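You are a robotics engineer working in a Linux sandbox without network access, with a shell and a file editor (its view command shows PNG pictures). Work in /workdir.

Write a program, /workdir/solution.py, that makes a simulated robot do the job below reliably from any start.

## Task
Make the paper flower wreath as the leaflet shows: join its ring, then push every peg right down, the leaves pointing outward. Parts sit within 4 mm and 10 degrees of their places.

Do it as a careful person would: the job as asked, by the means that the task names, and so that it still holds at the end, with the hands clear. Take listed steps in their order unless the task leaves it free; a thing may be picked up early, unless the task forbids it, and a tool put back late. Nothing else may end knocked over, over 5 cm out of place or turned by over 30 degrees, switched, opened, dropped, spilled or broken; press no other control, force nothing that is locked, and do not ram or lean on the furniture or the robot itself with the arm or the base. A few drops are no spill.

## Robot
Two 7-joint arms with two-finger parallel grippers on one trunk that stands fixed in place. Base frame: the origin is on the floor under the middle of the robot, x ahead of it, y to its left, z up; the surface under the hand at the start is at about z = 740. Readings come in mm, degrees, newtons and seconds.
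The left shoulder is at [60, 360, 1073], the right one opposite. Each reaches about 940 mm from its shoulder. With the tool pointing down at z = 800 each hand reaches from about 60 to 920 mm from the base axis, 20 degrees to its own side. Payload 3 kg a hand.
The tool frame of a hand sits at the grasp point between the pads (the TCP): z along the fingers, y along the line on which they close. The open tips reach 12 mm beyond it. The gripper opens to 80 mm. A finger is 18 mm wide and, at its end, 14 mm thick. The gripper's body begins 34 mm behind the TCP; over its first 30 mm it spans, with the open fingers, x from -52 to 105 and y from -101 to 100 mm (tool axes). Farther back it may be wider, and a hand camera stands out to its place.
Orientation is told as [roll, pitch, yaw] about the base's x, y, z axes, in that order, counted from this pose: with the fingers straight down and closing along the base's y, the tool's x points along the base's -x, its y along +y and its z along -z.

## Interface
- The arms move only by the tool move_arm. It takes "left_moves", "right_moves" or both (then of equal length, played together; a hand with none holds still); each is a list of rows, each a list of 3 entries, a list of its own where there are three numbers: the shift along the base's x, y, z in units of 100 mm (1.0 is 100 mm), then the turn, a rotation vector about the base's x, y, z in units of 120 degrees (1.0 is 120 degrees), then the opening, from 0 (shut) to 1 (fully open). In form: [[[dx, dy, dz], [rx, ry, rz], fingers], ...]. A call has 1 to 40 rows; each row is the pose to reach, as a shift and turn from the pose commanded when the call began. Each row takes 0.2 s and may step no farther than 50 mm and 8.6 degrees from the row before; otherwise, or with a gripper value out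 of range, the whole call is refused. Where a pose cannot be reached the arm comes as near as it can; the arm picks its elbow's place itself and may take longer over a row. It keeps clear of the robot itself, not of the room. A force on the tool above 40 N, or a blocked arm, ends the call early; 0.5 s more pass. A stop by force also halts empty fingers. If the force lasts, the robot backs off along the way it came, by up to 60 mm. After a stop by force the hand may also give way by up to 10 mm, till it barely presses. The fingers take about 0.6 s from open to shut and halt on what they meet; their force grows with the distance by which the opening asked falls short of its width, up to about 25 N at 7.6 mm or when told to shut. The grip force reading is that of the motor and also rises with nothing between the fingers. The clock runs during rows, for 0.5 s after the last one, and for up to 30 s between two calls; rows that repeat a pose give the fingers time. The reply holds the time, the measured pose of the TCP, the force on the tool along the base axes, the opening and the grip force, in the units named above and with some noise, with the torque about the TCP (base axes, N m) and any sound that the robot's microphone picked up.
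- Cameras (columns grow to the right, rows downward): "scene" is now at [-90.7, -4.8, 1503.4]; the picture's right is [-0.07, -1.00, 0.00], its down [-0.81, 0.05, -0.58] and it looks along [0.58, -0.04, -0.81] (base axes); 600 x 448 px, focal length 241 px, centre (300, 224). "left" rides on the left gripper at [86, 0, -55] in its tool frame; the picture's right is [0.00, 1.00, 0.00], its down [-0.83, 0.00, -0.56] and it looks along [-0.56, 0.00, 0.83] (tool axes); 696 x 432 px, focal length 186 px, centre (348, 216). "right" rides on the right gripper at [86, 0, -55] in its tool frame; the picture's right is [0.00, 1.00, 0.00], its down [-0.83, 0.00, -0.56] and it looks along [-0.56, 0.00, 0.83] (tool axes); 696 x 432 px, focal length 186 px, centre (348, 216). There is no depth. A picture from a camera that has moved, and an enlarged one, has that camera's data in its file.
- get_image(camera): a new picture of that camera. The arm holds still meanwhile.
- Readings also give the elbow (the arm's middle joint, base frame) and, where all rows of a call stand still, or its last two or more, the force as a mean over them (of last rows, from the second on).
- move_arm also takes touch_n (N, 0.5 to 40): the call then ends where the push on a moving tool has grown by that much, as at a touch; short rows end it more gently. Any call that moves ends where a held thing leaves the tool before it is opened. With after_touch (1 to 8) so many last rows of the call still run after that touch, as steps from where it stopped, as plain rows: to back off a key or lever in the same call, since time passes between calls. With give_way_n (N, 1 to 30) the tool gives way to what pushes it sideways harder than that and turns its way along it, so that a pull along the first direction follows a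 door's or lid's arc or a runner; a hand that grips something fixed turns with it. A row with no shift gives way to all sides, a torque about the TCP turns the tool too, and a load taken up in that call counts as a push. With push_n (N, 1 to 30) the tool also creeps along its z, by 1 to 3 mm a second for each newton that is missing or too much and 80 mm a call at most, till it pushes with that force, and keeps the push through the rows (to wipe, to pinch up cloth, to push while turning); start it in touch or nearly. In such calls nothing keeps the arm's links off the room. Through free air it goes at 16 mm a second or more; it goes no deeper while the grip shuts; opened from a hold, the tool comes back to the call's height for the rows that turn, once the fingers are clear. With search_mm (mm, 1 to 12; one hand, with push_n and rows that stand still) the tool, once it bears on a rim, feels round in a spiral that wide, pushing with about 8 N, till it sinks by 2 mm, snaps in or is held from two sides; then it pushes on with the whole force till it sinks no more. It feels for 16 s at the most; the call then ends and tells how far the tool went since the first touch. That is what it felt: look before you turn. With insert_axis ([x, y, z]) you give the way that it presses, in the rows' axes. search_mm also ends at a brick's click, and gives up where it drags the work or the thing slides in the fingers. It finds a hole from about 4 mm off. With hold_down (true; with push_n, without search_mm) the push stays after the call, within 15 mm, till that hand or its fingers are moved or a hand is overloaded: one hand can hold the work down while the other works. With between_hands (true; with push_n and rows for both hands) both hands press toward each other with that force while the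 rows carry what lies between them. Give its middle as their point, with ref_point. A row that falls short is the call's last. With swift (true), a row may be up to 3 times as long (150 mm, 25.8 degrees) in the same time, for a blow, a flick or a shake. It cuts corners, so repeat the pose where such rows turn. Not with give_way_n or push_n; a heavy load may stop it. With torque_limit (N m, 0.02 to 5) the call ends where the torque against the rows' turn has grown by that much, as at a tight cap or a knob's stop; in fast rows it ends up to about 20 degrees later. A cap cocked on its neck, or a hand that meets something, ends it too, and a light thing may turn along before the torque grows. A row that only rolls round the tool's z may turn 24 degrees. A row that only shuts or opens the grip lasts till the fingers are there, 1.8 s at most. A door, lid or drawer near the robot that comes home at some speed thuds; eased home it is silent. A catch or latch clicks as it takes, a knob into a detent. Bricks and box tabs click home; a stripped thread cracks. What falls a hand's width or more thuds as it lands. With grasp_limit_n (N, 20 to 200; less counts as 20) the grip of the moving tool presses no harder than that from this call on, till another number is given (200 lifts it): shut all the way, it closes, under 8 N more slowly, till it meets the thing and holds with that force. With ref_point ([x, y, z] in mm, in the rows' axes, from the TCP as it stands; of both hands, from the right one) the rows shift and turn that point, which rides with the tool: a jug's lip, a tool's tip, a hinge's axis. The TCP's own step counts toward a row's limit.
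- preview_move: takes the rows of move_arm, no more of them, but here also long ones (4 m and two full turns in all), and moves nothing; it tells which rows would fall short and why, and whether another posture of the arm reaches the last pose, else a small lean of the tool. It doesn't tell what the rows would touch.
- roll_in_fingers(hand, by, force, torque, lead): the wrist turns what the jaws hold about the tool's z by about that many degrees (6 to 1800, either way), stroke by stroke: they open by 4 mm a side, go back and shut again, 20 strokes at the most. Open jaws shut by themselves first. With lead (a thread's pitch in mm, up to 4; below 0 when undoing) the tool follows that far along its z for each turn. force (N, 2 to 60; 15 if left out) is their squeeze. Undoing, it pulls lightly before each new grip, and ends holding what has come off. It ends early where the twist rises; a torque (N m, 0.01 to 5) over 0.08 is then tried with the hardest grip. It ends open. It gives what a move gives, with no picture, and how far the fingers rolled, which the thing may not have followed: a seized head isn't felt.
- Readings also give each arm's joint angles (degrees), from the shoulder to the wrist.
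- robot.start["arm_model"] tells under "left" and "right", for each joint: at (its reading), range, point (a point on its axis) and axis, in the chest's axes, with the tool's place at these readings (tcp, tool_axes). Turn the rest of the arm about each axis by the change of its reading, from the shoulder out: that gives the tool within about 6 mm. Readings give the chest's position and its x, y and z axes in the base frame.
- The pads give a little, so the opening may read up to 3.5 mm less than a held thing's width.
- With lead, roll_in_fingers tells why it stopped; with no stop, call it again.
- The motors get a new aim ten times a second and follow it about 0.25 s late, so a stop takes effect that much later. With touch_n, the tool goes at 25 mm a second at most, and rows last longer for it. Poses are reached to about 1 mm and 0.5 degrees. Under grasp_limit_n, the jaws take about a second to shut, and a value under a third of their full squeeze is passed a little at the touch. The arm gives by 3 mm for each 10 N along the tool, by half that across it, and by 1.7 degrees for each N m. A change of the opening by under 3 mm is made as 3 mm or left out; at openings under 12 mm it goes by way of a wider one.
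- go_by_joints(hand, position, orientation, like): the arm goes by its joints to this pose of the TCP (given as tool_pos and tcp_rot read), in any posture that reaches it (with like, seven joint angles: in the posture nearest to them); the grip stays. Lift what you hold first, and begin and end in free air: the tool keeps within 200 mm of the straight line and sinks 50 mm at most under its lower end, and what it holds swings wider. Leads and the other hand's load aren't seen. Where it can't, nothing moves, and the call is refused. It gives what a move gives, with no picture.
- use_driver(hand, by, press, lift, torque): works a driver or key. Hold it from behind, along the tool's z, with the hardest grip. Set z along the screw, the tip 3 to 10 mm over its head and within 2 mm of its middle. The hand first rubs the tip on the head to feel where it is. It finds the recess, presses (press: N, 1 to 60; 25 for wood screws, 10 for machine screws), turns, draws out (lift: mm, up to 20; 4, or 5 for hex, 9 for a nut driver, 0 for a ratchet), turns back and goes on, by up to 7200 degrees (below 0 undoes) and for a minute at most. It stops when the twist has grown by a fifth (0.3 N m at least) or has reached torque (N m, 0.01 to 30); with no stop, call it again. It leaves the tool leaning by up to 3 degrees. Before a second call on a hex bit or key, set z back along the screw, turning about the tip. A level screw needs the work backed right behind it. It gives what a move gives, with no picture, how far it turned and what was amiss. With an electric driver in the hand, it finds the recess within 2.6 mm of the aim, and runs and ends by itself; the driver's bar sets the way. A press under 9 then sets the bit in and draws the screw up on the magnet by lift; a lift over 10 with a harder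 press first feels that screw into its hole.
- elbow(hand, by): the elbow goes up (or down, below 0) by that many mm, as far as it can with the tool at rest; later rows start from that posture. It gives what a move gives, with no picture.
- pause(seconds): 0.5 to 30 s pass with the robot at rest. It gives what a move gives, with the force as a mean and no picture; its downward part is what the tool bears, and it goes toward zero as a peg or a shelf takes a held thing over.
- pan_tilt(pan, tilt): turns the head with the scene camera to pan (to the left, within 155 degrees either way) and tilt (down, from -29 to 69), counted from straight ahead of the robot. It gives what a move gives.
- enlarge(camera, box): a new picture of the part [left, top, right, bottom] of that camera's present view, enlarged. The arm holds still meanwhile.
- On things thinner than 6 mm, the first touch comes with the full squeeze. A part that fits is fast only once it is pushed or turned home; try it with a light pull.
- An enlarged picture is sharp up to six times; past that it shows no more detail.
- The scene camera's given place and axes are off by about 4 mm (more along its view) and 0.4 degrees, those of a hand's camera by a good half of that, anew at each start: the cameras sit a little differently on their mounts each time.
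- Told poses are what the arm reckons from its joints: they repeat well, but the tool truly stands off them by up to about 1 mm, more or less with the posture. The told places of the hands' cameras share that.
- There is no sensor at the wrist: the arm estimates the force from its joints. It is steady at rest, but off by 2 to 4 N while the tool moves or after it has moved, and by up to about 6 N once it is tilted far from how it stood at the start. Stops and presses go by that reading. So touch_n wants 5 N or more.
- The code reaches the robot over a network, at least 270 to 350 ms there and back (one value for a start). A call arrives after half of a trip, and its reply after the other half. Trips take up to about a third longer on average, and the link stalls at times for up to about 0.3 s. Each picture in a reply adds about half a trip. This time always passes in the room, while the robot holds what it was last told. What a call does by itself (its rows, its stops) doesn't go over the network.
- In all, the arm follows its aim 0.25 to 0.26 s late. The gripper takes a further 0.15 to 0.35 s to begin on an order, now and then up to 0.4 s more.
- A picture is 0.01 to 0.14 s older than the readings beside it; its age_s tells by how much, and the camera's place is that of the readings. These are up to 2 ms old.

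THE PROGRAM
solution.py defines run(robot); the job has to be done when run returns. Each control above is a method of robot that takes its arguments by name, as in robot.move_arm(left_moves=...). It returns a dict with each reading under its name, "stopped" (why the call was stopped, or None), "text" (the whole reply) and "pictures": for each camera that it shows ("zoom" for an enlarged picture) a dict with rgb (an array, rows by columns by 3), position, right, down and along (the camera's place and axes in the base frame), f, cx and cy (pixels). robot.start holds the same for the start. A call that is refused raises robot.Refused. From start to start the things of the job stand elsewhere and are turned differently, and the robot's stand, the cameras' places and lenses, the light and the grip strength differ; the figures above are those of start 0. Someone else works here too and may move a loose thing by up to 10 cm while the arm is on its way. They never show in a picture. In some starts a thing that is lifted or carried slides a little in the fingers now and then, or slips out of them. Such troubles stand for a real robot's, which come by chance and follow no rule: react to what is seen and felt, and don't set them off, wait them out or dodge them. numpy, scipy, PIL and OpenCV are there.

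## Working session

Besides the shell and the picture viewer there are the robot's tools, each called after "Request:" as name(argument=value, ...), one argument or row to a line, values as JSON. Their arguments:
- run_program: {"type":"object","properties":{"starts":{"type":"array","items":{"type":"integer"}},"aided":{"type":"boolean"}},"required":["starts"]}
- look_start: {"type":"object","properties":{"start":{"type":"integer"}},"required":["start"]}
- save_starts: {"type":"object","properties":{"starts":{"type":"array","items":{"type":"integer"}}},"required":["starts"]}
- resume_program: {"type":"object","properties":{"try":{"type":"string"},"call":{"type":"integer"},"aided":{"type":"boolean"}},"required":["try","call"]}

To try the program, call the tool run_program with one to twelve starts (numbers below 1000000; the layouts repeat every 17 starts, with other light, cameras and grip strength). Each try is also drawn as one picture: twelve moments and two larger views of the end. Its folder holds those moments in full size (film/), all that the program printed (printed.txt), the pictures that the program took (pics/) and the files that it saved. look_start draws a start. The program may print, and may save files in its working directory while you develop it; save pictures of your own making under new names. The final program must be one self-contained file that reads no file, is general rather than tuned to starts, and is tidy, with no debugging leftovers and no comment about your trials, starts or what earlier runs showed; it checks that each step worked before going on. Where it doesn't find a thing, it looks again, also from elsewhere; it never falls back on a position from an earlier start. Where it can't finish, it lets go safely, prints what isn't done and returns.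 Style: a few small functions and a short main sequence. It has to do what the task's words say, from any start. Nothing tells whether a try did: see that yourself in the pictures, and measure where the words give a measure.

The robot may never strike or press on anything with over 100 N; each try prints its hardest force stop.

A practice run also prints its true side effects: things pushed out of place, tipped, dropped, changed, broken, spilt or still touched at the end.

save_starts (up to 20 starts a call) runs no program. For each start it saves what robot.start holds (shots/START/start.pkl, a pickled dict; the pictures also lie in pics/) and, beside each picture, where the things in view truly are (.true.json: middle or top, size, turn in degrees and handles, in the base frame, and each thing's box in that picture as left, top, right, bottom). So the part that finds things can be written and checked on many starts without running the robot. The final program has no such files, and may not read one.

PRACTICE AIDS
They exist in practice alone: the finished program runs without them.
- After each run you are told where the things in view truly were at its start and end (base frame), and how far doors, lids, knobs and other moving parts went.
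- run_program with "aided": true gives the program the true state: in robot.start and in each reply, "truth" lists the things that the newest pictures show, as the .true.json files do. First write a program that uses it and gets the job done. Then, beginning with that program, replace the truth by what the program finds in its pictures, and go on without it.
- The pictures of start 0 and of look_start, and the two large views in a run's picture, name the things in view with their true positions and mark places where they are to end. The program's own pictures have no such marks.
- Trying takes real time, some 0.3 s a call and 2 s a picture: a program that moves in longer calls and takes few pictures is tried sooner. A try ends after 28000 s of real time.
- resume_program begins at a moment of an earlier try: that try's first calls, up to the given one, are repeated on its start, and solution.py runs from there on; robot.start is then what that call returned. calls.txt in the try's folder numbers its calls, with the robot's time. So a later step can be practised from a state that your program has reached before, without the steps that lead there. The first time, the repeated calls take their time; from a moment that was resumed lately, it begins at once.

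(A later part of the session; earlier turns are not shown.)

```bash
cd /workdir; cat src/b_arcs.py src/c_ring.py
```

```text
# ------------------------------------------------------------------ the arcs
# An arc's frame lies in its top face at the ring's centre, with x through the arc's middle.

MID_RADIUS = 89.65
TAB_HOLE = 134.6
ARC_MIDDLE = (MID_RADIUS, 0, 0)


def arc_outline(tab):
    """The top face's rim and holes, each a loop with the face on its left."""
    def end(angle, across, along):
        return polar(MID_RADIUS + across, angle) + polar(along, angle + 90)

    def square(middle, angle):
        return [middle + polar(5.45, angle + 45 - 90 * k) for k in range(4)]

    outer = [polar(112.65, a) for a in np.linspace(-51, 39, 9)]
    holes = [[polar(MID_RADIUS, a) + polar(4.5, -b) for b in range(0, 360, 30)] for a in (-20, 20)]
    holes.append(square(polar(MID_RADIUS, 45), 45))
    if tab:
        outer[3:7] = [(110.35, -20), (145.6, -20), (153.6, -12), (153.6, 12), (145.6, 20), (110.35, 20)]
        holes.append(square(polar(TAB_HOLE, 0), 0))
    dovetail = [end(39, *p) for p in ((7.55, 0), (13.05, 17.95), (-13.05, 17.95), (-7.55, 0))]
    inner = [polar(66.65, a) for a in np.linspace(39, -51, 7)]
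    socket = [end(-51, *p) for p in ((-8, 0), (-13.7, 18.6), (13.7, 18.6), (8, 0))]
    return [np.array(loop, float) for loop in (outer + dovetail + inner + socket, *holes)]


def arc_edge_points(tab):
    """Points along the outline with their outward normals."""
    points, normals = [], []
    for loop in arc_outline(tab):
        for a, b in zip(loop, np.roll(loop, -1, 0)):
            for point in np.linspace(a, b, max(1, int(norm(b - a) / 2.5)) + 2)[1:-1]:
                points.append(point)
                normals.append(polar(1, heading(b - a) - 90))
    return at_height(points, 0), at_height(normals, 0)


EDGE_POINTS = {tab: arc_edge_points(tab) for tab in (False, True)}


def match_arcs(view, centre, half, angles, step, tab=False, count=1):
    """The best matches (score, pose) of the arc's shape in the plane round the centre."""
    grid = plan_grid(centre, np.add(half, 90), step)
    red, green, blue = cv2.split(view.plan(view.rgb, grid))
    face = np.clip((green - blue - 3 * np.maximum(red - 0.9 * green, 0)) / 0.2 - 0.4, 0, 1)
    size, margin = int(100 / step), int(90 / step)
    scores = []
    for angle in angles:
        shape = np.zeros((2 * size + 1,) * 2, np.float32)
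        loops = [carry(spin(angle), at_height(loop - (MID_RADIUS, 0), 0)) for loop in arc_outline(tab)]
        cv2.fillPoly(shape, [np.int32((loop[:, 1::-1] / step + size) * 16) for loop in loops], 1, shift=4)
        rim = cv2.dilate(shape, np.ones((int(16 / step) | 1,) * 2)) - shape
        score = cv2.filter2D(face, -1, shape / shape.sum() - 0.6 * rim / rim.sum())
        scores.append(score[margin:-margin, margin:-margin])
    scores, grid, found = np.array(scores), grid[margin:-margin, margin:-margin], []
    for _ in range(count):
        k, i, j = np.unravel_index(scores.argmax(), scores.shape)
        found.append((scores[k, i, j], frame(grid[i, j], (0, 0, angles[k])) @ frame((-MID_RADIUS, 0, 0))))
        scores[:, norm(grid - grid[i, j], axis=2) < 50] = -1
    return found


def find_edges(view, local, tab, width):
    """Where the green falls off near the outline of an arc at this pose in the camera's frame."""
    points, normals = EDGE_POINTS[tab]
    at = view.pixels(carry(local, points))
    along = view.pixels(carry(local, points + np.cross(normals, (0, 0, 0.1)))) - at
    across = along[:, ::-1] * (1, -1) / (norm(along, axis=1)[:, None] + 1e-9)
    scale = 10 * ((view.pixels(carry(local, points + 0.1 * normals)) - at) * across).sum(1)
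    across *= np.sign(scale)[:, None]
    reach = np.clip(width * abs(scale), 3, 100)
    offsets = np.arange(-reach.max() - 3, reach.max() + 3, 0.5)
    probes = at[:, None] + across[:, None] * offsets[:, None]
    profile = map_coordinates(view.greenness(), probes.transpose(2, 0, 1)[::-1], order=1, cval=np.nan)
    fall = np.nan_to_num(-2 * gaussian_filter1d(profile, 1.5, axis=1, order=1))
    peak = (fall * (abs(offsets) <= reach[:, None])).argmax(1).clip(1, len(offsets) - 2)
    before, top, after = (fall[np.arange(len(at)), peak + k] for k in (-1, 0, 1))
    seen = (top > 0.015) & (top > before) & (top >= after) & (before * after > 0) & (abs(scale) > 0.5)
    shift = offsets[peak] + 0.25 * (before - after) / np.minimum(before - 2 * top + after, -1e-9)
    return points[seen], (at + across * shift[:, None])[seen], (across / abs(scale[:, None]).clip(0.5))[seen]


def fit_edges(sights, stiffness, widths):
    """Fits the parameters of sights(x) = [(view, arc pose in the camera's frame, tab), ...].

    Gives them, and how many outline points then lie on an edge.
    """
    def misses(x):
        return np.concatenate([((view.pixels(carry(local, points)) - pixels) * across).sum(1)
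                               for (view, local, _), (points, pixels, across) in zip(sights(x), edges)])

    x = np.zeros(len(stiffness))
    for width in widths:
        edges = [find_edges(*sight, width) for sight in sights(x)]
        x = least_squares(lambda x: np.r_[misses(x), x * stiffness], x,
                          loss="cauchy", f_scale=0.1 * max(width, 1), max_nfev=15).x
    return x, int((abs(misses(x)) < 0.3).sum())


def fit_arc(views, guess, tab=False, widths=(3, 1.5, 0.8), level=True):
    stiffness = [0.01, 0.01, 0.3] + [30 if level else 0.3] * 2 + [0.01]
    x, count = fit_edges(lambda x: [(v, inv(v.pose) @ nudged(guess, x, ARC_MIDDLE), tab) for v in views],
                         stiffness, widths)
    return nudged(guess, x, ARC_MIDDLE), count


def arc_middle(pose):
    return carry(pose, ARC_MIDDLE)


def calibrate(rig, hand, hanger):
    """Finds how the hand's camera sits on its mount, and the hanger, from views all round it."""
    views, middle, turn = [], arc_middle(hanger), -SIDE[hand]
    for twist, pitch, height, ahead in ((-80, 0, 90, 30), (0, 0, 110, -20), (45, 20, 130, 0), (90, 0, 90, 30)):
        facing = frame(middle, (0, 0, twist * turn))
        rig.move(hand, facing @ frame((ahead, 0, height), (0, pitch, 0)) @ DOWN)
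        views.append(rig.look(hand, middle, 70))
    found = [match_arcs(v, middle, 25, range(-15, 16, 3), 1.5, True)[0][1] for v in views]
    guess = frame(np.mean([f[:3, 3] for f in found], 0), np.mean([turn_of(f) for f in found], 0))
    x, count = fit_edges(lambda x: [(v, inv(v.told @ frame(x[6:9], x[9:])) @ nudged(guess, x, ARC_MIDDLE), True)
                                    for v in views],
                         [0.01, 0.01, 0.01, 30, 30, 0.01] + [0.05] * 3 + [0.3] * 3, (6, 3, 1.5, 0.8))
    rig.error[hand] = frame(x[6:9], x[9:])
    return nudged(guess, x, ARC_MIDDLE), count


# ------------------------------------------------------------------ joining the ring

DOVETAIL = spin(39) @ frame((MID_RADIUS, 9, -ARC_THICKNESS))
SOCKET = spin(-90) @ DOVETAIL
NEXT_ARC = DOVETAIL @ frame((0, 0.45, 0)) @ inv(DOVETAIL) @ spin(90)
ARC_GRIP = {"socket": spin(-22.9) @ tool_pose((MID_RADIUS, 0, -1), 90),
            "dovetail": spin(10.9) @ tool_pose((MID_RADIUS, 0, -1), -90)}
ARC_END = {"socket": SOCKET, "dovetail": DOVETAIL}
ARC_PLACE = {"socket": NEXT_ARC, "dovetail": inv(NEXT_ARC)}
ARC_OPENING = 53


def joint_offset(arc, mate, end):
    """How far an arc's end is from its place in the mate: outward, along the ring, up."""
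    return (inv(mate @ ARC_PLACE[end] @ ARC_END[end]) @ arc @ ARC_END[end])[:3, 3]


def is_entered(arc, mate, end):
    offset = joint_offset(arc, mate, end)
    return norm(offset[:2]) < 2.5 and offset[2] < ARC_THICKNESS - 1.3


def see_arc(rig, hand, guesses, end, tab=False):
    """The pose of the arc that lies near one of the guesses."""
    guess = guesses[0]
    rig.travel(hand, tool_pose(arc_middle(guess) + (0, 0, 65), heading((guess @ ARC_GRIP[end])[:, 0]) + 180))
    view = rig.look(hand, arc_middle(guess), 100)
    angles = heading(guess[:, 0]) + np.arange(-21, 22, 3)
    matched = match_arcs(view, arc_middle(guess), 25, angles, 1.5, tab)[0][1]
    arc, count = max((fit_arc([view], g, tab, level=False) for g in (*guesses, matched)), key=lambda f: f[1])
    note("see_arc", count, six(arc), view=view, arcs=[arc])
    if count < 90:
        raise Setback("the arc is not where it was")
    return arc


def grip_arc(rig, hand, arc, end):
    """Takes the arc with the hand's camera over that end; gives its pose in the tool's frame."""
    grip = arc @ ARC_GRIP[end]
    rig.move(hand, lift(50) @ grip, lift(25) @ grip, opening=ARC_OPENING)
    if not rig.move(hand, grip, step=5, touch_n=10):
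        raise Setback("the fingers met something beside the arc")
    rig.stay(hand, 0)
    if not 43 < rig.gap(hand) < 51:
        raise Setback("the fingers missed the arc")
    rig.load[hand] = "arc", rig.pose(hand)
    return inv(rig.pose(hand)) @ arc


def put_arc_back(rig, hand):
    rig.travel(hand, lift(25) @ rig.load[hand][1])
    rig.move(hand, rig.load[hand][1], step=3, touch_n=7)
    let_go(rig, hand, 7)


def enter_joint(rig, hand, held, mate, end, tab, slope):
    """Sets the held arc's end into the mate's, with light taps till it sinks.

    The arc's other end is kept higher by the slope. Gives the held arc and the mate as last seen.
    """
    place, tip = ARC_PLACE[end], ARC_END[end]
    raised = frame(tip[:3, 3], (slope if end == "socket" else -slope, 0, 0)) @ frame(-tip[:3, 3])
    for tap in range(20):
        view = rig.look(hand, (mate @ place @ tip)[:3, 3], 55)
        arc, count = fit_arc([view], rig.pose(hand) @ held, widths=(4, 2, 0.7), level=False)
        seen, mate_count = fit_arc([view], mate, tab, widths=(1, 0.6) if tap else (3, 1.5, 0.6))
        note("tap", tap, count, mate_count, joint_offset(arc, seen, end), turn_of(inv(rig.pose(hand)) @ arc @ ARC_GRIP[end]), view=view, arcs=[arc, seen])
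        if count < 45 or mate_count < 25 or rig.gap(hand) < 43:
            raise Setback("lost sight of the joint")
        held, mate = inv(rig.pose(hand)) @ arc, seen
        if is_entered(arc, mate, end):
            return held, mate
        if norm(turn_of(held @ ARC_GRIP[end])) > 12:
            break
        rig.move(hand, lift(4 if tap else 1) @ rig.pose(hand))
        rig.settle(hand, lift(ARC_THICKNESS + 1.5) @ mate @ place @ raised @ inv(held), (held @ tip)[:3, 3], 0.3)
        rig.move(hand, lift(-4) @ rig.pose(hand), step=2.1)
    raise Setback("the joint did not go together")


def let_go(rig, hand, play):
    """Opens the fingers by so much, and draws them back."""
    rig.stay(hand, min(rig.gap(hand) + play, 80))
    rig.load[hand] = None
    rig.move(hand, rig.pose(hand) @ lift(-45), step=15)


def set_arc(rig, hand, ring, arc, end):
    """Takes the arc, joins that end to the ring, and lets it down; gives where it was left."""
    k = 0 if end == "dovetail" else len(ring) - 1
    closing = len(ring) == 3 and end == "socket"
    held = grip_arc(rig, hand, arc, end)
    if not is_entered(arc, ring[-1], "socket"):
        rig.travel(hand, lift(26) @ ring[k] @ NEXT_ARC @ frame((0, 15, 0)) @ inv(held))
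    held, ring[k] = enter_joint(rig, hand, held, ring[k], end, k == 0,
                                2.5 if closing else -3 if end == "dovetail" else 0)
    if closing:
        miss = carry(ring[0] @ inv(NEXT_ARC) - rig.pose(hand) @ held, DOVETAIL[:3, 3])
        rig.move(hand, frame((*miss[:2], 0)) @ rig.pose(hand))
        rig.move(hand, lift(-3) @ rig.pose(hand))
    else:
        seat = ring[k] @ ARC_PLACE[end] @ inv(held)
        rig.move(hand, lift(8) @ seat, lift(-2) @ seat, step=3, touch_n=12)
    arc = rig.pose(hand) @ held
    let_go(rig, hand, 7)
    return arc
```

```bash
cd /workdir; cat src/d_shapes.py src/e_bench.py src/f_plan.py
```

```text
# ------------------------------------------------------------------ shapes of things
# A part's frame lies at the tip of its peg, with z up the peg and x along its leaves or loops.

class Shape:
    """A thing as convex solids, each given by its colour and its corners."""

    def __init__(self, *solids):
        self.colours = [colour for colour, _ in solids]
        self.corners = np.vstack([corners for _, corners in solids])
        self.bounds = np.cumsum([0] + [len(corners) for _, corners in solids])
        self.middles = np.array([np.mean(corners, 0) for _, corners in solids])
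        self.middle = self.middles[np.array(self.colours) == self.colours[0]].mean(0)
        chords = [np.linspace(c[:, None], c[None], 9).reshape(-1, 3) for c in np.split(self.corners, self.bounds[1:-1])]
        points = np.vstack(chords)
        self.points = points[np.unique(points // 6, axis=0, return_index=True)[1]]

    def outlines(self, view, pose):
        """Each solid's colour and outline in sixteenths of a pixel, the farthest first."""
        local = inv(view.pose) @ pose
        pixels = np.int32(16 * view.pixels(carry(local, self.corners)).clip(-4000, 4000))
        return [(self.colours[k], cv2.convexHull(pixels[self.bounds[k]:self.bounds[k + 1]]))
                for k in np.argsort(-norm(carry(local, self.middles), axis=1))]


def turned(*profile, sides=16):
    """The corners of a post with this profile of (radius, z)."""
    return np.array([(*polar(r, 45 + 360 * k / sides), z) for r, z in profile for k in range(sides)])


def band(*profile):
    """The corners of a strip with this profile of (x, half width, z)."""
    return np.array([(x, side * half, z) for x, half, z in profile for side in (1, -1)], float)


def leaf(angle, length, half, rise):
    profile = (0, 1, 15), (0.22, 0.75 * half, 16), (0.45, half, 16 + rise), (0.72, 0.7 * half, 15 + rise), (1, 0.5, 13)
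    return "green", carry(frame((5, 0, 0), (0, 0, angle)), band(*[(s * length, h, z) for s, h, z in profile]))


def arc_solids():
    return [("green", [(*polar(r, b), z) for r in (66.65, 112.65) for b in (a, a + 17) for z in (0, -ARC_THICKNESS)])
            for a in range(-51, 51, 17)]


ROUND_PEG = "wood", turned((3, 0), (3.9, 2), (3.9, 13))
SQUARE_PEG = "wood", turned((3.5, 0), (4.95, 2.2), (4.95, 13), sides=4)
CALYX = "green", turned((6, 13), (9.5, 20))
LOOP = ((8, 7, 16), (18, 10, 14.5), (30, 12, 17), (36.5, 13, 24), (33, 13, 30.5), (26, 12, 33), (8, 7, 25))
SHAPES = {
    "sprig": Shape(leaf(0, 61, 14, 2), leaf(30, 47, 11, 1), leaf(-30, 47, 11, 1),
                   ("green", turned((6, 13), (6, 21))), SQUARE_PEG,
                   ("white", turned((5.5, 20), (7.5, 23), (7.5, 29), (3, 33.5), sides=8))),
    "zinnia": Shape(("magenta", turned((12, 20.5), (23, 23), (21.5, 30), (17.5, 36), (12, 40))),
                    ("yellow", turned((7, 40), (6.5, 43), (3, 44.5), sides=8)), CALYX, ROUND_PEG),
    "marigold": Shape(("yellow", turned((14, 20.5), (23, 23), (23.5, 28), (21, 35), (14, 41), (9, 43))),
                      CALYX, ROUND_PEG),
    "bow": Shape(("red", band((-8, 8.5, 13), (8, 8.5, 13), (-8, 8.5, 27), (8, 8.5, 27))), SQUARE_PEG,
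                 *[("red", band(a, b) * (side, 1, 1)) for a, b in zip(LOOP, LOOP[1:]) for side in (1, -1)]),
    "arc": Shape(*arc_solids()),
    "hanger": Shape(*arc_solids(), ("green", band(*[(x, 20, z) for x in (110, 153.6) for z in (0, -ARC_THICKNESS)]))),
    "leaflet": Shape(("white", band((0, 210, 0), (148, 210, 257)))),
}
ROUND = ("zinnia", "marigold")


def cover(view, things, margin, colour=None):
    """The pixels that these (shape, pose) take up, or their solids of one colour, with a margin in mm."""
    mask = np.zeros(view.rgb.shape[:2], np.float32)
    for shape, pose in things:
        depths = carry(inv(view.pose) @ pose, shape.corners)[:, 2]
        for own, outline in shape.outlines(view, pose) if depths.min() > 10 else ():
            if colour in (None, own):
                cv2.fillConvexPoly(mask, outline, 1, shift=4)
                cv2.polylines(mask, [outline], True, 1, int(2 * margin * view.focal / depths.mean()) + 1, shift=4)
    return mask


# ------------------------------------------------------------------ fitting shapes to pictures

class Sight:
    """What a view says for and against each of a shape's colours.

    It says nothing where known things have the same colour, nor where things hide the view.
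    """

    def __init__(self, view, shape, near, known=(), hiding=(), peg_weight=1):
        self.view, self.shape = view, shape
        self.pixel_area = (carry(inv(view.pose), near)[2] / view.focal) ** 2
        names, colours = list(dict.fromkeys(shape.colours)), view.colours()
        self.inks = {name: tuple((name == other) * (peg_weight if name == "wood" else 1.0) for other in names)
                     for name in names}
        self.evidence = np.dstack([(2 * colours[name] - 1) * (1 - cover(view, known, 2, name)) for name in names])
        self.evidence *= 1 - cover(view, hiding, 1)[..., None]

    def score(self, pose):
        """The area (mm²) in which the shape at this pose agrees with the view, less that in which it doesn't."""
        outlines = self.shape.outlines(self.view, pose)
        left, top, width, height = np.array(cv2.boundingRect(np.vstack([o for _, o in outlines]))) // 16
        corner = np.int32([max(left, 0), max(top, 0)])
        evidence = self.evidence[corner[1]:max(top + height + 2, 0), corner[0]:max(left + width + 2, 0)]
        if not evidence.size:
            return 0.0
        canvas = np.zeros_like(evidence)
        for colour, outline in outlines:
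            cv2.fillConvexPoly(canvas, outline - 16 * corner, self.inks[colour], shift=4)
        return float(np.einsum("ijk,ijk", canvas, evidence)) * self.pixel_area


def climb(score, spread, rounds, size=32):
    """The parameters near zero with the best score, found by an evolution strategy."""
    mean, covariance = np.zeros(len(spread)), np.diag(np.square(spread, dtype=float))
    for _ in range(rounds):
        samples = RANDOM.multivariate_normal(mean, covariance, size)
        best = samples[np.argsort([-score(x) for x in samples])[:size // 4]]
        covariance = 0.6 * covariance + 0.4 * (best - mean).T @ (best - mean) / len(best)
        mean = best.mean(0)
    return mean


def refine(sights, pose, spread, rounds):
    """The best (score, pose) near this pose."""
    def score(x):
        moved = nudged(pose, x, shape.middle)
        sunk = TABLE_Z - 2 - carry(moved, shape.corners)[:, 2].min()
        return np.mean([sight.score(moved) for sight in sights]) - 20 * max(sunk, 0)

    shape = sights[0].shape
    x = climb(score, spread, rounds)
    return score(x), nudged(pose, x, shape.middle)


def likely_turns(kind):
    """A coarse set of all the ways in which a part can lie."""
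    tilts = [np.eye(4), DOWN] + [frame(turn=(*polar(tilt, towards), 0))
                                 for tilt in (25, 50, 90, 130, 160) for towards in range(0, 360, 45)]
    return [tilt @ spin(a) for tilt in tilts for a in range(0, {"sprig": 360, "bow": 180}.get(kind, 1), 20)]


def fit_part(views, kind, near, known, hiding, guesses):
    """The (score, pose) of a part that lies near this point."""
    shape = SHAPES[kind]
    coarse, fine = ([Sight(view.shrunk(factor), shape, near, known, hiding) for view in views] for factor in (5, 2))
    grid = np.stack([plan_grid((*near[:2], z), 36, 3) for z in range(745, 796, 3)])
    filled = np.min([[s.view.plan(s.evidence[..., 0], layer) for layer in grid] for s in fine], 0).clip(0)
    centre = grid.reshape(-1, 3)[gaussian_filter(filled, 4, mode="constant").argmax()]
    poses = [frame(centre) @ turn @ frame(-shape.middle) for turn in likely_turns(kind)]
    poses.sort(key=lambda pose: -sum(sight.score(pose) for sight in coarse))
    spread = np.array([4, 4, 4, 12, 12, 0 if kind in ROUND else 12])
    best = max((refine(coarse, pose, spread, 10) for pose in (*guesses, *poses[:6])), key=lambda found: found[0])
    return refine(fine, best[1], spread / 3, 20)


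# ------------------------------------------------------------------ what lies where

KINDS = ("sprig", "zinnia", "marigold", "bow")
PEG_DEPTH = 13.3
SEATS = {kind: [spin(first + 90 * k) @ frame((MID_RADIUS, 0, -PEG_DEPTH)) for k in range(4)]
         for kind, first in (("sprig", 45), ("zinnia", -20), ("marigold", 20))}
SEATS["bow"] = [frame((TAB_HOLE, 0, -PEG_DEPTH), (0, 0, 90))]
# For each colour: the height of the middle of what has it, and of its top.
HEIGHTS = {"magenta": (778, 794), "yellow": (778, 794), "red": (768, 783),
           "green": (762, 780), "wood": (758, 764), "mat": (749, 749)}


def find_leaflet(view, hanger):
    guess = frame((*hanger[:2, 3] + (230, 0), TABLE_Z))
    sight = Sight(view.shrunk(2), SHAPES["leaflet"], guess[:3, 3])
    sight.evidence = cv2.morphologyEx(sight.evidence, cv2.MORPH_CLOSE, np.ones((9, 9)))[..., None]
    return refine([sight], guess, (50, 50, 0, 0, 0, 12), 25)[1]


class Bench:
    """What is known of the table: the wreath so far, the loose things, and all that is in the way."""

    def __init__(self, hanger, leaflet):
        self.home, self.ring, self.leaflet = hanger, [hanger], [(SHAPES["leaflet"], leaflet)]
        self.placed, self.loose, self.loose_arcs = set(), [], []
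        self.grid = plan_grid(hanger[:3, 3] + (90, 0, 0), (306, 570), 3)
        self.layers = {colour: np.zeros(self.grid.shape[:2]) for colour in HEIGHTS}
        face = carry(leaflet, plan_grid((148, 0, 0), (148, 212), 8).reshape(-1, 3) @ [(0.5, 0, 0.87), (0, 1, 0), (0, 0, 0)])
        self.leaflet_points = np.vstack([face] + [face[::3] + (behind, 0, 0) for behind in (40, 80, 120)])

    def seat(self, kind, k):
        return self.ring[0] @ SEATS[kind][k]

    def empty_seats(self, kind):
        return [k for k in range(len(SEATS[kind])) if (kind, k) not in self.placed]

    def known(self):
        arcs = [(SHAPES["arc" if k else "hanger"], arc) for k, arc in enumerate(self.ring + self.loose_arcs)]
        return arcs + [(SHAPES[kind], self.seat(kind, k)) for kind, k in self.placed]

    def survey(self, views):
        """Maps the colours that the views show beside the known things, and lists the loose parts."""
        plans = {colour: 0 for colour in HEIGHTS}
        for view in views:
            colours, unknown = view.colours(), 1 - cover(view, self.known() + self.leaflet, 6)
            for colour, (z, _) in HEIGHTS.items():
                shown = cv2.morphologyEx(colours[colour] * unknown, cv2.MORPH_OPEN, np.ones((3, 3)))
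                plans[colour] = np.maximum(plans[colour], [view.plan(shown, at_height(self.grid[..., :2], z + dz))
                                                           for dz in (-5, 5)])
        self.layers = {colour: plan.min(0) > 0.5 for colour, plan in plans.items()}
        self.loose = []
        for kind in KINDS:
            density = gaussian_filter(plans[SHAPES[kind].colours[0]].mean(0), 4.5)
            for _ in self.empty_seats(kind):
                if density.max() > (0.3 if kind in ROUND else 0.12):
                    point = self.grid.reshape(-1, 3)[density.argmax()]
                    self.loose.append((kind, point))
                    density[norm(self.grid - point, axis=2) < (42 if kind in ROUND else 55)] = 0

    def obstacles(self, point, without=None):
        """Points on all that stands near this point, apart from the thing at the points given."""
        cloud = [self.leaflet_points] + [carry(pose, shape.points) for shape, pose in self.known()]
        for colour, (_, top) in HEIGHTS.items():
            cells = self.grid[::2, ::2, :2][self.layers[colour][::2, ::2]]
            if without is not None and top > 764 and len(cells):
                cells = cells[cKDTree(without[:, :2]).query(cells)[0] > 13]
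            cloud += [at_height(cells, z) for z in range(top, 748, -18)]
        cloud = np.vstack(cloud)
        return cloud[norm((cloud - point)[:, :2], axis=1) < np.where(cloud[:, 2] > 750, 150 + (cloud[:, 2] - 750), 60)]

    def wreath_room(self):
        """The cells that the wreath and the fingers that join it need."""
        cells = carry(inv(self.home), self.grid)[..., :2]
        leaves = [norm(cells - polar(128, a), axis=2) < 28 for a in range(45, 360, 90)]
        return np.any([norm(cells, axis=2) < 136, *leaves], 0)

    def in_the_way(self):
        room = self.wreath_room()
        return [(kind, point) for kind, point in self.loose
                if (room & self.layers[SHAPES[kind].colours[0]] & (norm(self.grid - point, axis=2) < 40)).sum() > 3]

    def free_spot(self, hand):
        """The middle of a bare patch of the mat, by choice on this hand's side."""
        bare = cv2.morphologyEx(np.uint8(self.layers["mat"]), cv2.MORPH_CLOSE, np.ones((3, 3))) & ~self.wreath_room()
        room = 3 * cv2.distanceTransform(bare, cv2.DIST_L2, 5)
        handy = np.array([self.home[0, 3], self.home[1, 3] + 200 * SIDE[hand], self.home[2, 3]])
        worth = np.minimum(room, 75) - 0.04 * norm(self.grid - handy, axis=2)
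        return self.grid.reshape(-1, 3)[worth.argmax()]


# ------------------------------------------------------------------ choosing poses for the hand

MAT_Z = 749.0
# Boxes of the hand that reach back without end: least x, greatest x, least |y|, greatest |y|, front z.
HAND_BOXES = [(-25, 25, -99, 101, -34), (-52, 0, -99, 16, -41), (0, 92, -99, 30, -46),
              (0, 112, -99, 30, -66), (-50, 50, -99, 50, -105)]
# Ways to take a part: height over the peg's tip, turns about the peg, width there, opening to come with.
GRIPS = {"sprig": [(29, (0, 180), 14, 34)],
         "bow": [(28, (0, 180), 18, 36), (24, (90, 270), 73, 80)],
         **{kind: [(33, range(0, 360, 15), 46, 60)] for kind in ROUND}}
SAME_TURNS = {"sprig": (0,), "bow": (0, 180), **{kind: range(0, 360, 15) for kind in ROUND}}
REGRIP_COST = 25


def tilt_of(pose):
    return np.degrees(np.arccos(np.clip(pose[2, 2], -1, 1)))


def clearance(tool, obstacles, width, opening, floor):
    """The least distance of the hand from the obstacles and the floor; below 0 where they meet."""
    boxes = np.float32(HAND_BOXES + [(-9, 9, width / 2, opening / 2 + 14, 12), (-11, 11, width / 2, opening / 2 + 26, -15)])
    left, right, inner, outer, front = boxes.T[:, :, None]
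    x, y, z = np.float32(carry(inv(tool), obstacles).T)
    apart = np.maximum.reduce([left - x, x - right, inner - abs(y), abs(y) - outer, z - front])
    up = tool[2]
    lowest = up[3] + np.minimum(left * up[0], right * up[0]) - outer * abs(up[1]) + front * up[2]
    return min(apart.min(initial=99), lowest.min() - floor)


def strain(hand, tool):
    """By how much (mm or degrees) a pose lies beyond the arm's easy range."""
    wrist = carry(tool, (0, 0, -207)) - shoulder(hand)
    outward = wrist - tool[:3, 2] * (wrist @ tool[:3, 2])
    twist = tool_coordinates(hand, tool)[3] - middle_twist(hand, tool)
    return max(norm(wrist - 88 * outward / norm(outward)) - 700, abs(twist) - 145, 0)


def hazard(hand, tool, obstacles, width=80, opening=80, floor=MAT_Z):
    """The cost of a tool pose: for being near things, for leaning, and for straining the arm."""
    lean = tilt_of(tool @ DOWN)
    if lean > 56:
        return np.inf
    near = -clearance(tool, obstacles, width, opening, floor) / 3
    return 10 * (np.exp(near) if near < 1 else np.e * near) + (lean / 25) ** 2 + (strain(hand, tool) / 6) ** 2


def first_in_reach(rig, hand, options, limit=np.inf):
    """The cheapest of the options (cost, tool pose, ...) that the arm can reach, or None."""
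    options = sorted(options, key=lambda option: option[0] + rig.setbacks * RANDOM.exponential())
    tried = []
    for option in options:
        if option[0] < limit and len(tried) < 12 and not any(is_near(option[1], pose, 10, 12) for pose in tried):
            if rig.can_reach(hand, option[1]):
                return option
            tried.append(option[1])
    return None


def grasps(hand, kind, part, obstacles, seat=None, seat_obstacles=None):
    """All ways (cost, tool pose, width, opening) to take a part, with an eye to its seat if one is given."""
    points = carry(part, SHAPES[kind].points)
    floor = np.clip(points[:, 2].min(), TABLE_Z, MAT_Z)
    for height, turns, width, opening in GRIPS[kind]:
        cloud = np.vstack([obstacles, points[norm(SHAPES[kind].points - (0, 0, height), axis=1) > width / 2 + 20]])
        rolls = (0,) if kind in ROUND else range(-30, 31, 10)
        for pitch, roll, short in itertools.product(range(-180, 180, 10), rolls, (0, 4)):
            slant = frame(turn=(0, pitch, 0)) @ frame(turn=(roll, 0, 0))
            grips = [lift(height) @ spin(turn) @ slant @ DOWN @ lift(-short) for turn in turns]
            onward = [0.1 * tilt_of(slant) + (REGRIP_COST if seat is not None else 0)] * len(grips)
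            if seat is not None and tilt_of(slant) < 33:
                direct = [hazard(hand, seat @ grip, seat_obstacles, width, width + 8) + (tilt_of(slant) / 18) ** 2
                          for grip in grips]
                onward = np.minimum(onward, direct if kind == "sprig" else min(direct))
            for grip, cost in zip(grips, onward):
                cost += hazard(hand, part @ grip, cloud, width, opening, floor) + (roll / 9) ** 2 + short
                if cost < np.inf:
                    yield cost, part @ grip, width, opening


def set_downs(hand, kind, held, spot, obstacles, width):
    """All ways (cost, tool pose) to set a held part down at the spot, as upright as can be."""
    askew = DOWN @ held
    for lean, twist in itertools.product(np.linspace(0, min(tilt_of(askew), 55), 9), range(0, 360, 15)):
        tool = spin(twist) @ frame(turn=(*polar(lean, heading(askew[:, 2]) - 90), 0)) @ DOWN
        points = carry(tool @ held, SHAPES[kind].corners)
        middle = carry(tool @ held, SHAPES[kind].middle)
        tool = frame((*(spot - middle)[:2], MAT_Z + 0.5 - points[:, 2].min())) @ tool
        yield hazard(hand, tool, obstacles, width, width + 14) + 0.25 * tilt_of(tool @ held), tool


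def view_rounds(hand, point, obstacles):
    """Sets (cost, pose, pose, pose) of tool poses that show a point from three sides."""
    for twist, height in itertools.product(range(0, 360, 30), (0, 40, 80)):
        facing = frame((*point[:2], CLEAR_Z - 5 + height), (0, 0, twist))
        poses = [facing @ frame((ahead, aside, 0)) @ DOWN for ahead, aside in ((60, 90), (0, 0), (60, -90))]
        cost = max(hazard(hand, lift(-15) @ pose, obstacles, 0, 110) for pose in poses)
        yield (cost + height / 20 + abs(wrap(twist - heading(point - shoulder(hand)))) / 90, *poses)
```

```bash
cd /workdir; cat src/g_pegs.py src/h_main.py src/z_dbg.py src/exp3.py; cat dev/ld.py dev/show.py
```

```text
# ------------------------------------------------------------------ handling the parts

LEAST_SCORE = {"sprig": 250, "zinnia": 600, "marigold": 600, "bow": 400}


def hand_for(bench, point):
    return "left" if point[1] > bench.home[1, 3] else "right"


def see_part(rig, bench, hand, kind, point, guesses=()):
    """The pose of the part that lies near this point, from three views of the hand's camera."""
    plan = first_in_reach(rig, hand, view_rounds(hand, point, bench.obstacles(point)))
    if plan is None:
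        raise Setback(f"no way to look at the {kind}")
    views = []
    for pose in plan[1:]:
        rig.travel(hand, pose, max(rig.opening[hand], 70))
        views.append(rig.look(hand, point, 70))
    score, part = fit_part(views, kind, point, bench.known(), bench.leaflet, guesses)
    note("part", kind, score, six(part), tilt_of(part), views=views, kind=kind, part=part, point=point, known=bench.known(), leaflet=bench.leaflet)
    if score < LEAST_SCORE[kind] or norm((carry(part, SHAPES[kind].middle) - point)[:2]) > 45:
        raise Setback(f"the {kind} is not where it was")
    return part


def pick_part(rig, bench, hand, kind, point, seat=None):
    """Takes the part near this point and lifts it; gives its pose in the tool's frame."""
    part = see_part(rig, bench, hand, kind, point)
    own = carry(part, SHAPES[kind].points)
    onward = () if seat is None else (seat, bench.obstacles(seat[:3, 3], own))
    plan = first_in_reach(rig, hand, grasps(hand, kind, part, bench.obstacles(part[:3, 3], own), *onward))
    if plan is None:
        raise Setback(f"no way to take the {kind}")
    cost, tool, width, opening = plan
    note("grasp", cost, tool_coordinates(hand, tool), six(inv(part) @ tool @ DOWN), width)
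    rig.travel(hand, tool @ lift(-40), opening)
    if not rig.move(hand, tool, step=6, touch_n=9) and not is_near(rig.pose(hand), tool, 6, 5):
        raise Setback(f"the fingers met something beside the {kind}")
    rig.stay(hand, 0)
    note("gap", rig.gap(hand), six(inv(tool) @ rig.pose(hand)))
    if not -8 < rig.gap(hand) - width < 5:
        raise Setback(f"the fingers missed the {kind}")
    rig.load[hand] = kind, inv(rig.pose(hand)) @ part
    if not rig.move(hand, lift(20) @ rig.pose(hand), step=7):
        raise Setback(f"the {kind} did not come up")
    return rig.load[hand][1]


def set_down(rig, bench, hand):
    """Sets the held part down on a bare patch of the mat."""
    kind, held = rig.load[hand]
    spot = bench.free_spot(hand)
    plan = first_in_reach(rig, hand, set_downs(hand, kind, held, spot, bench.obstacles(spot), rig.gap(hand)))
    if plan is None:
        raise Setback(f"no way to set the {kind} down")
    note("set_down", plan[0], spot, tool_coordinates(hand, plan[1]), tilt_of(plan[1] @ held))
    rig.travel(hand, lift(15) @ plan[1])
    rig.move(hand, plan[1], step=3, touch_n=7)
    let_go(rig, hand, 14)


def measure_held(rig, bench, hand):
    """Shows the held part to the other hand's camera from three sides; corrects its pose in the tool's frame."""
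    kind, held = rig.load[hand]
    other, side, centre = HANDS[hand == "left"], SIDE[hand], bench.home[:2, 3]
    showing = frame((*centre, CLEAR_Z + 5), (-15 * side, 0, 0))
    twist = 45 * round(middle_twist(hand, showing @ DOWN) / 45)
    shape, half = SHAPES[kind], rig.gap(hand) / 2
    fingers = Shape(*[("hand", band((-9, 7.5, 12), (9, 7.5, 12), (-10, 7.5, -30), (10, 7.5, -30)) + (0, y, 0))
                      for y in (half + 7.5, -half - 7.5)])
    sights, tools = [], []
    for turn in (-90, 0, 90):
        rig.travel(hand, showing @ spin(twist + turn) @ DOWN)
        if not sights:
            rig.travel(other, tool_pose((*centre - (0, 190 * side), CLEAR_Z + 55), 90 * side), 80)
        tools.append(rig.pose(hand))
        point = carry(tools[-1] @ held, (0, 0, 18))
        sights.append(Sight(rig.look(other, point, 55), shape, point, bench.known(), [(fingers, tools[-1])], 3))
    rig.park(other)

    def score(x):
        return np.mean([sight.score(frame((x[6], 0, 0)) @ tool @ nudged(held, x, (0, 0, 13)))
                        for sight, tool in zip(sights, tools)])

    x = climb(score, (2.5, 2, 2, 5, 8, 0 if kind in ROUND else 5, 1), 30)
    note("held", kind, score(x), x, views=[s.view for s in sights], kind=kind, tools=tools, held=held, x=x, gap=2 * half, known=bench.known())
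    rig.load[hand] = kind, nudged(held, x, (0, 0, 13))
    if score(x) < 100:
        raise Setback(f"the {kind} is not in the fingers as planned")
    return rig.load[hand][1]


def find_hole(rig, bench, hand, kind, seat, tool):
    """Looks down the seat's hole; gives the shift from where it was thought to be."""
    hole, camera = carry(seat, (0, 0, PEG_DEPTH)), (tool @ rig.mount[hand])[:3, 3]
    obstacles = bench.obstacles(hole)
    poses = [(share, frame((*share * (hole - camera)[:2], CLEAR_Z - tool[2, 3])) @ tool) for share in (1, 0.7, 0.4, 0)]
    rig.travel(hand, min(poses, key=lambda p: hazard(hand, lift(-10) @ p[1], obstacles) - 4 * p[0])[1])
    view, grid = rig.look(hand, hole, 25), plan_grid(hole, 22, 0.1)
    green = view.plan(view.greenness(), grid)
    green = np.clip(green / np.percentile(green, 60), 0.3, 0.8)
    x, y = np.moveaxis(carry(inv(seat), plan_grid(hole, 6.5, 0.1))[..., :2], -1, 0)
    outside = np.hypot(x, y) - 4.5 if kind in ROUND else np.maximum(abs(x), abs(y)) - 3.85
    inside, rim = outside < 0, (outside >= 0) & (outside < 2)
    contrast = cv2.filter2D(green, -1, rim / rim.sum() - inside / inside.sum())[70:-70, 70:-70]
    shift = grid[70:-70, 70:-70].reshape(-1, 3)[contrast.argmax()] - hole
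    note("hole", contrast.max(), shift, view=view, hole=hole + shift)
    if contrast.max() < 0.2:
        raise Setback(f"the hole for the {kind} is not in sight")
    return shift


def push_home(rig, hand, goal, tip):
    """Feels the peg into its hole, at the spot seen and then round it, and pushes it right down."""
    def depth():
        return PEG_DEPTH - (carry(rig.pose(hand), tip) - carry(goal, tip))[2]

    rig.travel(hand, lift(PEG_DEPTH + 8) @ goal)
    for offset in [(0, 0)] + [polar(1.7, a) for a in range(0, 360, 60)]:
        aim = frame((*offset, 0)) @ goal
        rig.settle(hand, lift(PEG_DEPTH + 3) @ aim, tip, 0.35)
        rig.move(hand, lift(-9.5) @ rig.pose(hand), step=2.5)
        note("tap", np.array(offset), depth(), (carry(rig.pose(hand), tip) - carry(goal, tip))[:2], rig.state[hand + "_contact_force"])
        if rig.gap(hand) < 5:
            break
        if depth() > 4:
            rig.move(hand, lift(depth() - PEG_DEPTH - 6) @ rig.pose(hand), step=3)
            note("home", depth(), rig.state[hand + "_contact_force"])
            if depth() > PEG_DEPTH - 2.5:
                return
        rig.move(hand, lift(depth() + 4) @ rig.pose(hand), step=5)
    raise Setback("the peg did not go down")


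def set_part(rig, bench, kind, point):
    """Brings the part near this point to the nearest empty seat of its kind, or else into a handier pose."""
    hand = hand_for(bench, point)
    k = min(bench.empty_seats(kind), key=lambda k: norm(bench.seat(kind, k)[:3, 3] - point))
    seat = bench.seat(kind, k)
    held = pick_part(rig, bench, hand, kind, point, seat)
    if tilt_of(DOWN @ held) > 35:
        return set_down(rig, bench, hand)
    held = measure_held(rig, bench, hand)
    obstacles, width = bench.obstacles(seat[:3, 3], point[None]), rig.gap(hand)
    tools = [seat @ spin(turn) @ inv(held) for turn in SAME_TURNS[kind]]
    plan = first_in_reach(rig, hand, [(hazard(hand, t, obstacles, width, width + 8), t) for t in tools], 1.5 * REGRIP_COST)
    if plan is None:
        raise Setback(f"the {kind} can't be put in as it is held")
    note("seat", k, plan[0], tool_coordinates(hand, plan[1]))
    shift = frame(find_hole(rig, bench, hand, kind, seat, plan[1]))
    bench.ring = [shift @ arc for arc in bench.ring]
    push_home(rig, hand, shift @ plan[1], held[:3, 3])
    let_go(rig, hand, 8)
    seat = bench.seat(kind, k)
    part = see_part(rig, bench, hand, kind, carry(seat, SHAPES[kind].middle), [seat])
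    note("check", six(inv(seat) @ part))
    if not any(is_near(part @ lift(22), seat @ spin(turn) @ lift(22), 5, 16) for turn in SAME_TURNS[kind]):
        raise Setback(f"the {kind} does not sit right")
    bench.placed.add((kind, k))


# ------------------------------------------------------------------ the job

MOST_SETBACKS = 8
MOST_STEPS = 70


def set_up(rig):
    """Finds the hanger and the leaflet, and squares all cameras with the hanger."""
    rig.park(*HANDS)
    for pan, tilt in ((0, 50), (12, 45), (-12, 45)):
        rig.state = rig.robot.pan_tilt(pan=pan, tilt=tilt)
        rig.look("scene")
        view = rig.look("scene", (640, 50, 800), 400, balance=True)
        score, hanger = match_arcs(view, (640, 50, ARC_Z), 220, range(-30, 31, 5), 2.5, True)[0]
        if score > 0.65:
            break
    else:
        raise Setback("the arc with the hanger is not in sight")
    seen = match_arcs(rig.look("scene", arc_middle(hanger), 150), arc_middle(hanger), 15,
                      heading(hanger[:, 0]) + np.arange(-5, 6), 1, True)[0][1]
    rig.safe_x = seen[0, 3] + 70
    for hand in HANDS:
        hanger, count = calibrate(rig, hand, seen)
        note("cal", hand, count, six(hanger), six(rig.error[hand]))
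        rig.park(hand)
        if count < 400:
            raise Setback(f"the {hand} camera did not make out the hanger")
    rig.error["scene"] = inv(view.told) @ frame(arc_middle(hanger) - arc_middle(seen)) @ view.told
    view.pose = view.told @ rig.error["scene"]
    return Bench(hanger, find_leaflet(view, hanger))


def look_round(rig, bench, closely):
    """Surveys the table from the head, and if asked from the hands too."""
    centres = {hand: bench.home[:3, 3] + (50, 250 * SIDE[hand], 0) for hand in HANDS}
    rig.park(*HANDS)
    views = [rig.look("scene", centre, 310) for centre in centres.values()]
    if len(bench.ring) < 4:
        bench.loose_arcs = find_loose_arcs(rig, bench)
    for hand in HANDS if closely else ():
        for ahead in (-110, 10):
            rig.travel(hand, tool_pose(centres[hand] + (ahead, 0, 260)), 80)
            views.append(rig.look(hand))
        rig.park(hand)
    bench.survey(views)
    note("survey", len(bench.loose_arcs), " ".join(f"{k[:3]}{p[:2].round()}" for k, p in bench.loose), view=views[0], layers=bench.layers)


def find_loose_arcs(rig, bench):
    centre = bench.home[:3, 3] + (20, -150, 0)
    view = rig.look("scene", centre, 330)
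    view.rgb *= 1 - cover(view, bench.leaflet + bench.known()[:len(bench.ring)], 0)[..., None]
    found = match_arcs(view, centre, (240, 330), range(0, 360, 6), 3, count=4 - len(bench.ring))
    return [arc for score, arc in found if score > 0.6]


def add_arc(rig, bench):
    """Joins one more arc to the ring, doing at each look what is still amiss."""
    hand, ring = "right", bench.ring
    place, closing = ring[-1] @ NEXT_ARC, len(ring) == 3
    if not bench.loose_arcs:
        raise Setback("no loose arc is in sight")
    if closing:
        ring[0] = see_arc(rig, hand, [ring[0]], "socket", True)

    def crowding(arc):
        if norm(arc_middle(arc) - arc_middle(place)) < 40:
            return -np.inf
        cloud = bench.obstacles(arc_middle(arc))
        cloud = cloud[cKDTree(carry(arc, SHAPES["arc"].points)).query(cloud)[0] > 1]
        return hazard(hand, arc @ ARC_GRIP["socket"], cloud, 46, ARC_OPENING) + rig.setbacks * RANDOM.exponential()

    guesses = [min(bench.loose_arcs, key=crowding)]
    for _ in range(6):
        arc = see_arc(rig, hand, guesses, "dovetail" if closing and len(guesses) > 1 else "socket")
        joints = [(ring[-1], "socket")] + [(ring[0], "dovetail")] * closing
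        note("ends", *[joint_offset(arc, *joint) for joint in joints])
        if all(is_entered(arc, *joint) and joint_offset(arc, *joint)[2] < 1.5 for joint in joints):
            break
        end = "dovetail" if closing and is_entered(arc, *joints[0]) else "socket"
        guesses = [set_arc(rig, hand, ring, arc, end), ring[-1] @ NEXT_ARC]
    else:
        raise Setback("the arc does not lie flat in the ring")
    ring.append(arc)
    bench.loose_arcs = []
    if closing:
        hanger = see_arc(rig, hand, [ring[0]], "socket", True)
        note("ring", six(inv(bench.home) @ hanger))
        hanger = frame((*hanger[:2, 3], bench.home[2, 3]), (0, 0, heading(hanger[:, 0])))
        bench.ring = [hanger @ spin(90 * k) for k in range(4)]


def missing(bench):
    """The kinds of the parts that are not in yet, in the leaflet's order."""
    return [kind for kind in KINDS for _ in bench.empty_seats(kind)]


def next_step(rig, bench):
    if len(bench.ring) < 4:
        for kind, point in bench.in_the_way():
            hand = hand_for(bench, point)
            pick_part(rig, bench, hand, kind, point)
            return set_down(rig, bench, hand)
        return add_arc(rig, bench)
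    kind = missing(bench)[0]
    points = [point for other, point in bench.loose if other == kind]
    if not points:
        raise Setback(f"no loose {kind} is in sight")
    points.sort(key=lambda point: norm(point - bench.home[:3, 3]))
    set_part(rig, bench, kind, points[rig.setbacks // 2 % len(points)])


def free_hands(rig, bench):
    """Sets down what the hands still hold, and takes them up clear of the work."""
    for hand in HANDS:
        try:
            if rig.load[hand] and rig.gap(hand) > 5:
                rig.move(hand, lift(max(0, CLEAR_Z - rig.pose(hand)[2, 3])) @ rig.pose(hand), step=10)
                rig.park(HANDS[hand == "left"])
                (put_arc_back(rig, hand) if rig.load[hand][0] == "arc" else set_down(rig, bench, hand))
        except Setback as setback:
            print(setback)
        if rig.opening[hand] == 0 or rig.pose(hand)[2, 3] < CLEAR_Z - 10:
            let_go(rig, hand, 10)


def make_wreath(rig, bench):
    for _ in range(MOST_STEPS):
        try:
            look_round(rig, bench, closely=rig.setbacks >= 3)
            if not missing(bench) or rig.setbacks >= MOST_SETBACKS:
                return
            next_step(rig, bench)
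            rig.setbacks = 0
        except Setback as setback:
            print(f"Trying again: {setback}.")
            note("SETBACK", setback, rig.state["stopped"])
            rig.setbacks += 1
            free_hands(rig, bench)


def run(robot):
    rig = Rig(robot)
    try:
        bench = set_up(rig)
    except Setback as setback:
        print(f"Nothing is done: {setback}.")
        return
    make_wreath(rig, bench)
    undone = ["arc"] * (4 - len(bench.ring)) + missing(bench)
    print("Not in place: " + ", ".join(undone) if undone else "The wreath is done.")
import pickle
from PIL import Image
np.set_printoptions(precision=2, suppress=True, linewidth=200)
def dump(name, view, **more):
    d = dict(vars(view)); d['rgb'] = None
    Image.fromarray(np.uint8((view.rgb * 215).clip(0, 255))).save(name + '.jpg', quality=96, subsampling=0)
    pickle.dump(dict(view=d, **more), open(name + '.pkl', 'wb'))
def six(T): return np.r_[T[:3, 3], turn_of(T)]
def rep(rig, hand, tag=''):
    s = rig.state
    print(tag, 't', s['t'], tool_coordinates(hand, rig.pose(hand)), 'F', s[hand + '_contact_force'], 'gap', s[hand + '_finger_gap'], s['stopped'] or '',
          ' | '.join(l for l in s['text'].split('\n') if l and not l.startswith(('left_', 'right_', 't:', 'chest', 'head', 'left joints', 'right joints'))))
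class Spy:
    def __init__(s, r): s.r = r; s.start = r.start; s.Refused = r.Refused; s.n = 0; s.log = open('spy.txt', 'w')
    def __getattr__(s, name):
        def call(**kw):
            out = getattr(s.r, name)(**kw); s.n += 1; CALLS[0] = s.n
            note = ' | '.join(l for l in out.get('text', '').split('\n') if l and not l.startswith(('left_', 'right_', 't:', 'chest', 'head', 'left joints', 'right joints')))
            hs = [h for h in HANDS if h + '_moves' in kw or kw.get('hand') == h]
            print(s.n, name, out.get('t'), *[(h[0], len(kw.get(h + '_moves', [])), out.get(h + '_tool_pos'), out.get(h + '_tcp_rot'), out.get(h + '_contact_force'), out.get(h + '_finger_gap'), np.round(out.get(h + '_joint angles', [])).astype(int).tolist()) for h in hs], note[:400] if name not in ('enlarge', 'get_image') else '', file=s.log, flush=True)
            return out
        return call
NOTES = [0]
def note(tag, *a, view=None, views=None, **more):
    NOTES[0] += 1
    for key in ('known', 'leaflet'):
        if key in more: more[key] = [([n for n, q in SHAPES.items() if q is sh][0], p) for sh, p in more[key]]
    if view is not None: dump(f'n{NOTES[0]:03d}_{tag}', view, **more)
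    for k, v in enumerate(views or ()): dump(f'n{NOTES[0]:03d}_{tag}{k}', v, **more)
    with open('log.txt', 'a') as f: print(NOTES[0], f'c{CALLS[0]}', tag, *[np.round(x, 2) if isinstance(x, (float, np.floating)) else x for x in a], file=f)
CALLS = [0]
_run = run
def run(robot): _run(Spy(robot))
def run(robot):
    rig = Rig(Spy(robot)); bench = set_up(rig)
    for kind in KINDS:
        for attempt in range(3):
            try:
                look_round(rig, bench, False)
                points = sorted([p for k, p in bench.loose if k == kind], key=lambda p: norm(p - bench.home[:3, 3]))
                keep = SEATS[kind]; SEATS[kind] = keep[:1]
                try: set_part(rig, bench, kind, points[0])
                finally: SEATS[kind] = keep
                if (kind, 0) in bench.placed: break
            except Setback as e:
                print(e); note('SETBACK', e, rig.state['stopped']); rig.setbacks += 1; free_hands(rig, bench)
        rig.setbacks = 0
    rig.park(*HANDS); print(bench.placed)
import sys; sys.path.insert(0,'/workdir')
import glob as _g
for _f in sorted(_g.glob('/workdir/src/[a-y]_*.py'))+['/workdir/src/z_dbg.py']: exec(compile(open(_f).read(),_f,'exec'))
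def undump(name):
    d=pickle.load(open(name+'.pkl','rb')); v=View.__new__(View); vars(v).update(d.pop('view'))
    v.rgb=np.float32(Image.open(name+'.jpg'))/215; return v,d
def draw_arcs(v,poses,out,tabs=None,dz=(0,)):
    im=np.uint8((v.rgb*215).clip(0,255)).copy(); im=cv2.resize(im,None,fx=2,fy=2)
    for k,T in enumerate(poses):
        for z in dz:
            for l in arc_outline(bool(tabs and tabs[k])): cv2.polylines(im,[np.int32((v.project(carry(T,at_height(l,z)))*2+.5)*16)],True,[(255,0,0),(0,0,255),(255,255,0),(255,0,255)][k%4],1,cv2.LINE_AA,4)
    Image.fromarray(im).save(out)
PAL=dict(green=(0,200,0),yellow=(255,230,0),wood=(200,120,60),magenta=(255,0,255),red=(255,0,0),mat=(0,70,110),white=(255,255,255))
def cimg(c): return np.uint8(sum(c[k][...,None]*np.array(PAL[k]) for k in c if k in PAL).clip(0,255))
def sheet(ims,cols,out,w=None):
    if w: ims=[cv2.resize(i,(w,int(i.shape[0]*w/i.shape[1])),interpolation=cv2.INTER_AREA) for i in ims]
    H=max(i.shape[0] for i in ims); W=max(i.shape[1] for i in ims); M=np.zeros((H*-(-len(ims)//cols),W*cols,3),np.uint8)
    for k,i in enumerate(ims): M[k//cols*H:k//cols*H+i.shape[0],k%cols*W:k%cols*W+i.shape[1]]=i
    Image.fromarray(M).save(out)
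def u8(v): return np.uint8((v.rgb*215).clip(0,255))
import json
def truth(s):
    T=json.load(open(_g.glob(f'/workdir/shots/{s}/pics/*scene.true.json')[0])); return T if isinstance(T,list) else T.get('things',T)
def loadnote(run,n):
    fs=sorted(_g.glob(f'/workdir/runs/{run}/n{int(n):03d}_*.pkl')); out=[undump(f[:-4]) for f in fs]; d=out[0][1]
    for key in ('known','leaflet'):
        if key in d: d[key]=[(SHAPES[n],p) for n,p in d[key]]
    return [v for v,_ in out],d
def overlay(v,shape,pose,half=None,cls=False,gain=1):
    im=cimg(v.colours()) if cls else np.uint8((v.rgb*215*gain).clip(0,255))
    im=np.ascontiguousarray(im)
    for c,o in shape.outlines(v,pose): cv2.polylines(im,[o],True,(0,255,255),1,cv2.LINE_AA,4)
    if half:
        u=v.project(carry(pose,shape.middle)); im=cv2.getRectSubPix(im,(2*half,2*half),tuple(map(float,u)))
    return im
import sys; A=sys.argv[1:]
exec(open('/workdir/dev/ld.py').read())
ims=[]; cls='-c' in A; A=[a for a in A if a!='-c']
for a in A:
    if 'start' in a: run=a; continue
    V,d=loadnote(run,a)
    for c in ((0,1) if cls else (0,)):
      for k,v in enumerate(V):
        if 'part' in d: im=overlay(v,SHAPES[d['kind']],d['part'],170,c,1.3)
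        elif 'held' in d: im=overlay(v,SHAPES[d['kind']],frame((d['x'][6],0,0))@d['tools'][k]@nudged(d['held'],d['x'],(0,0,13)),150,c,1.8)
        else:
            im=np.uint8((v.rgb*300).clip(0,255))
            if 'hole' in d: cv2.drawMarker(im,tuple(map(int,v.project(d['hole']))),(255,0,0),0,15,1)
        ims.append(cv2.resize(im[::-1,::-1],(300,300*im.shape[0]//im.shape[1]),interpolation=cv2.INTER_AREA))
sheet(ims,6,'/tmp/m.png')
```

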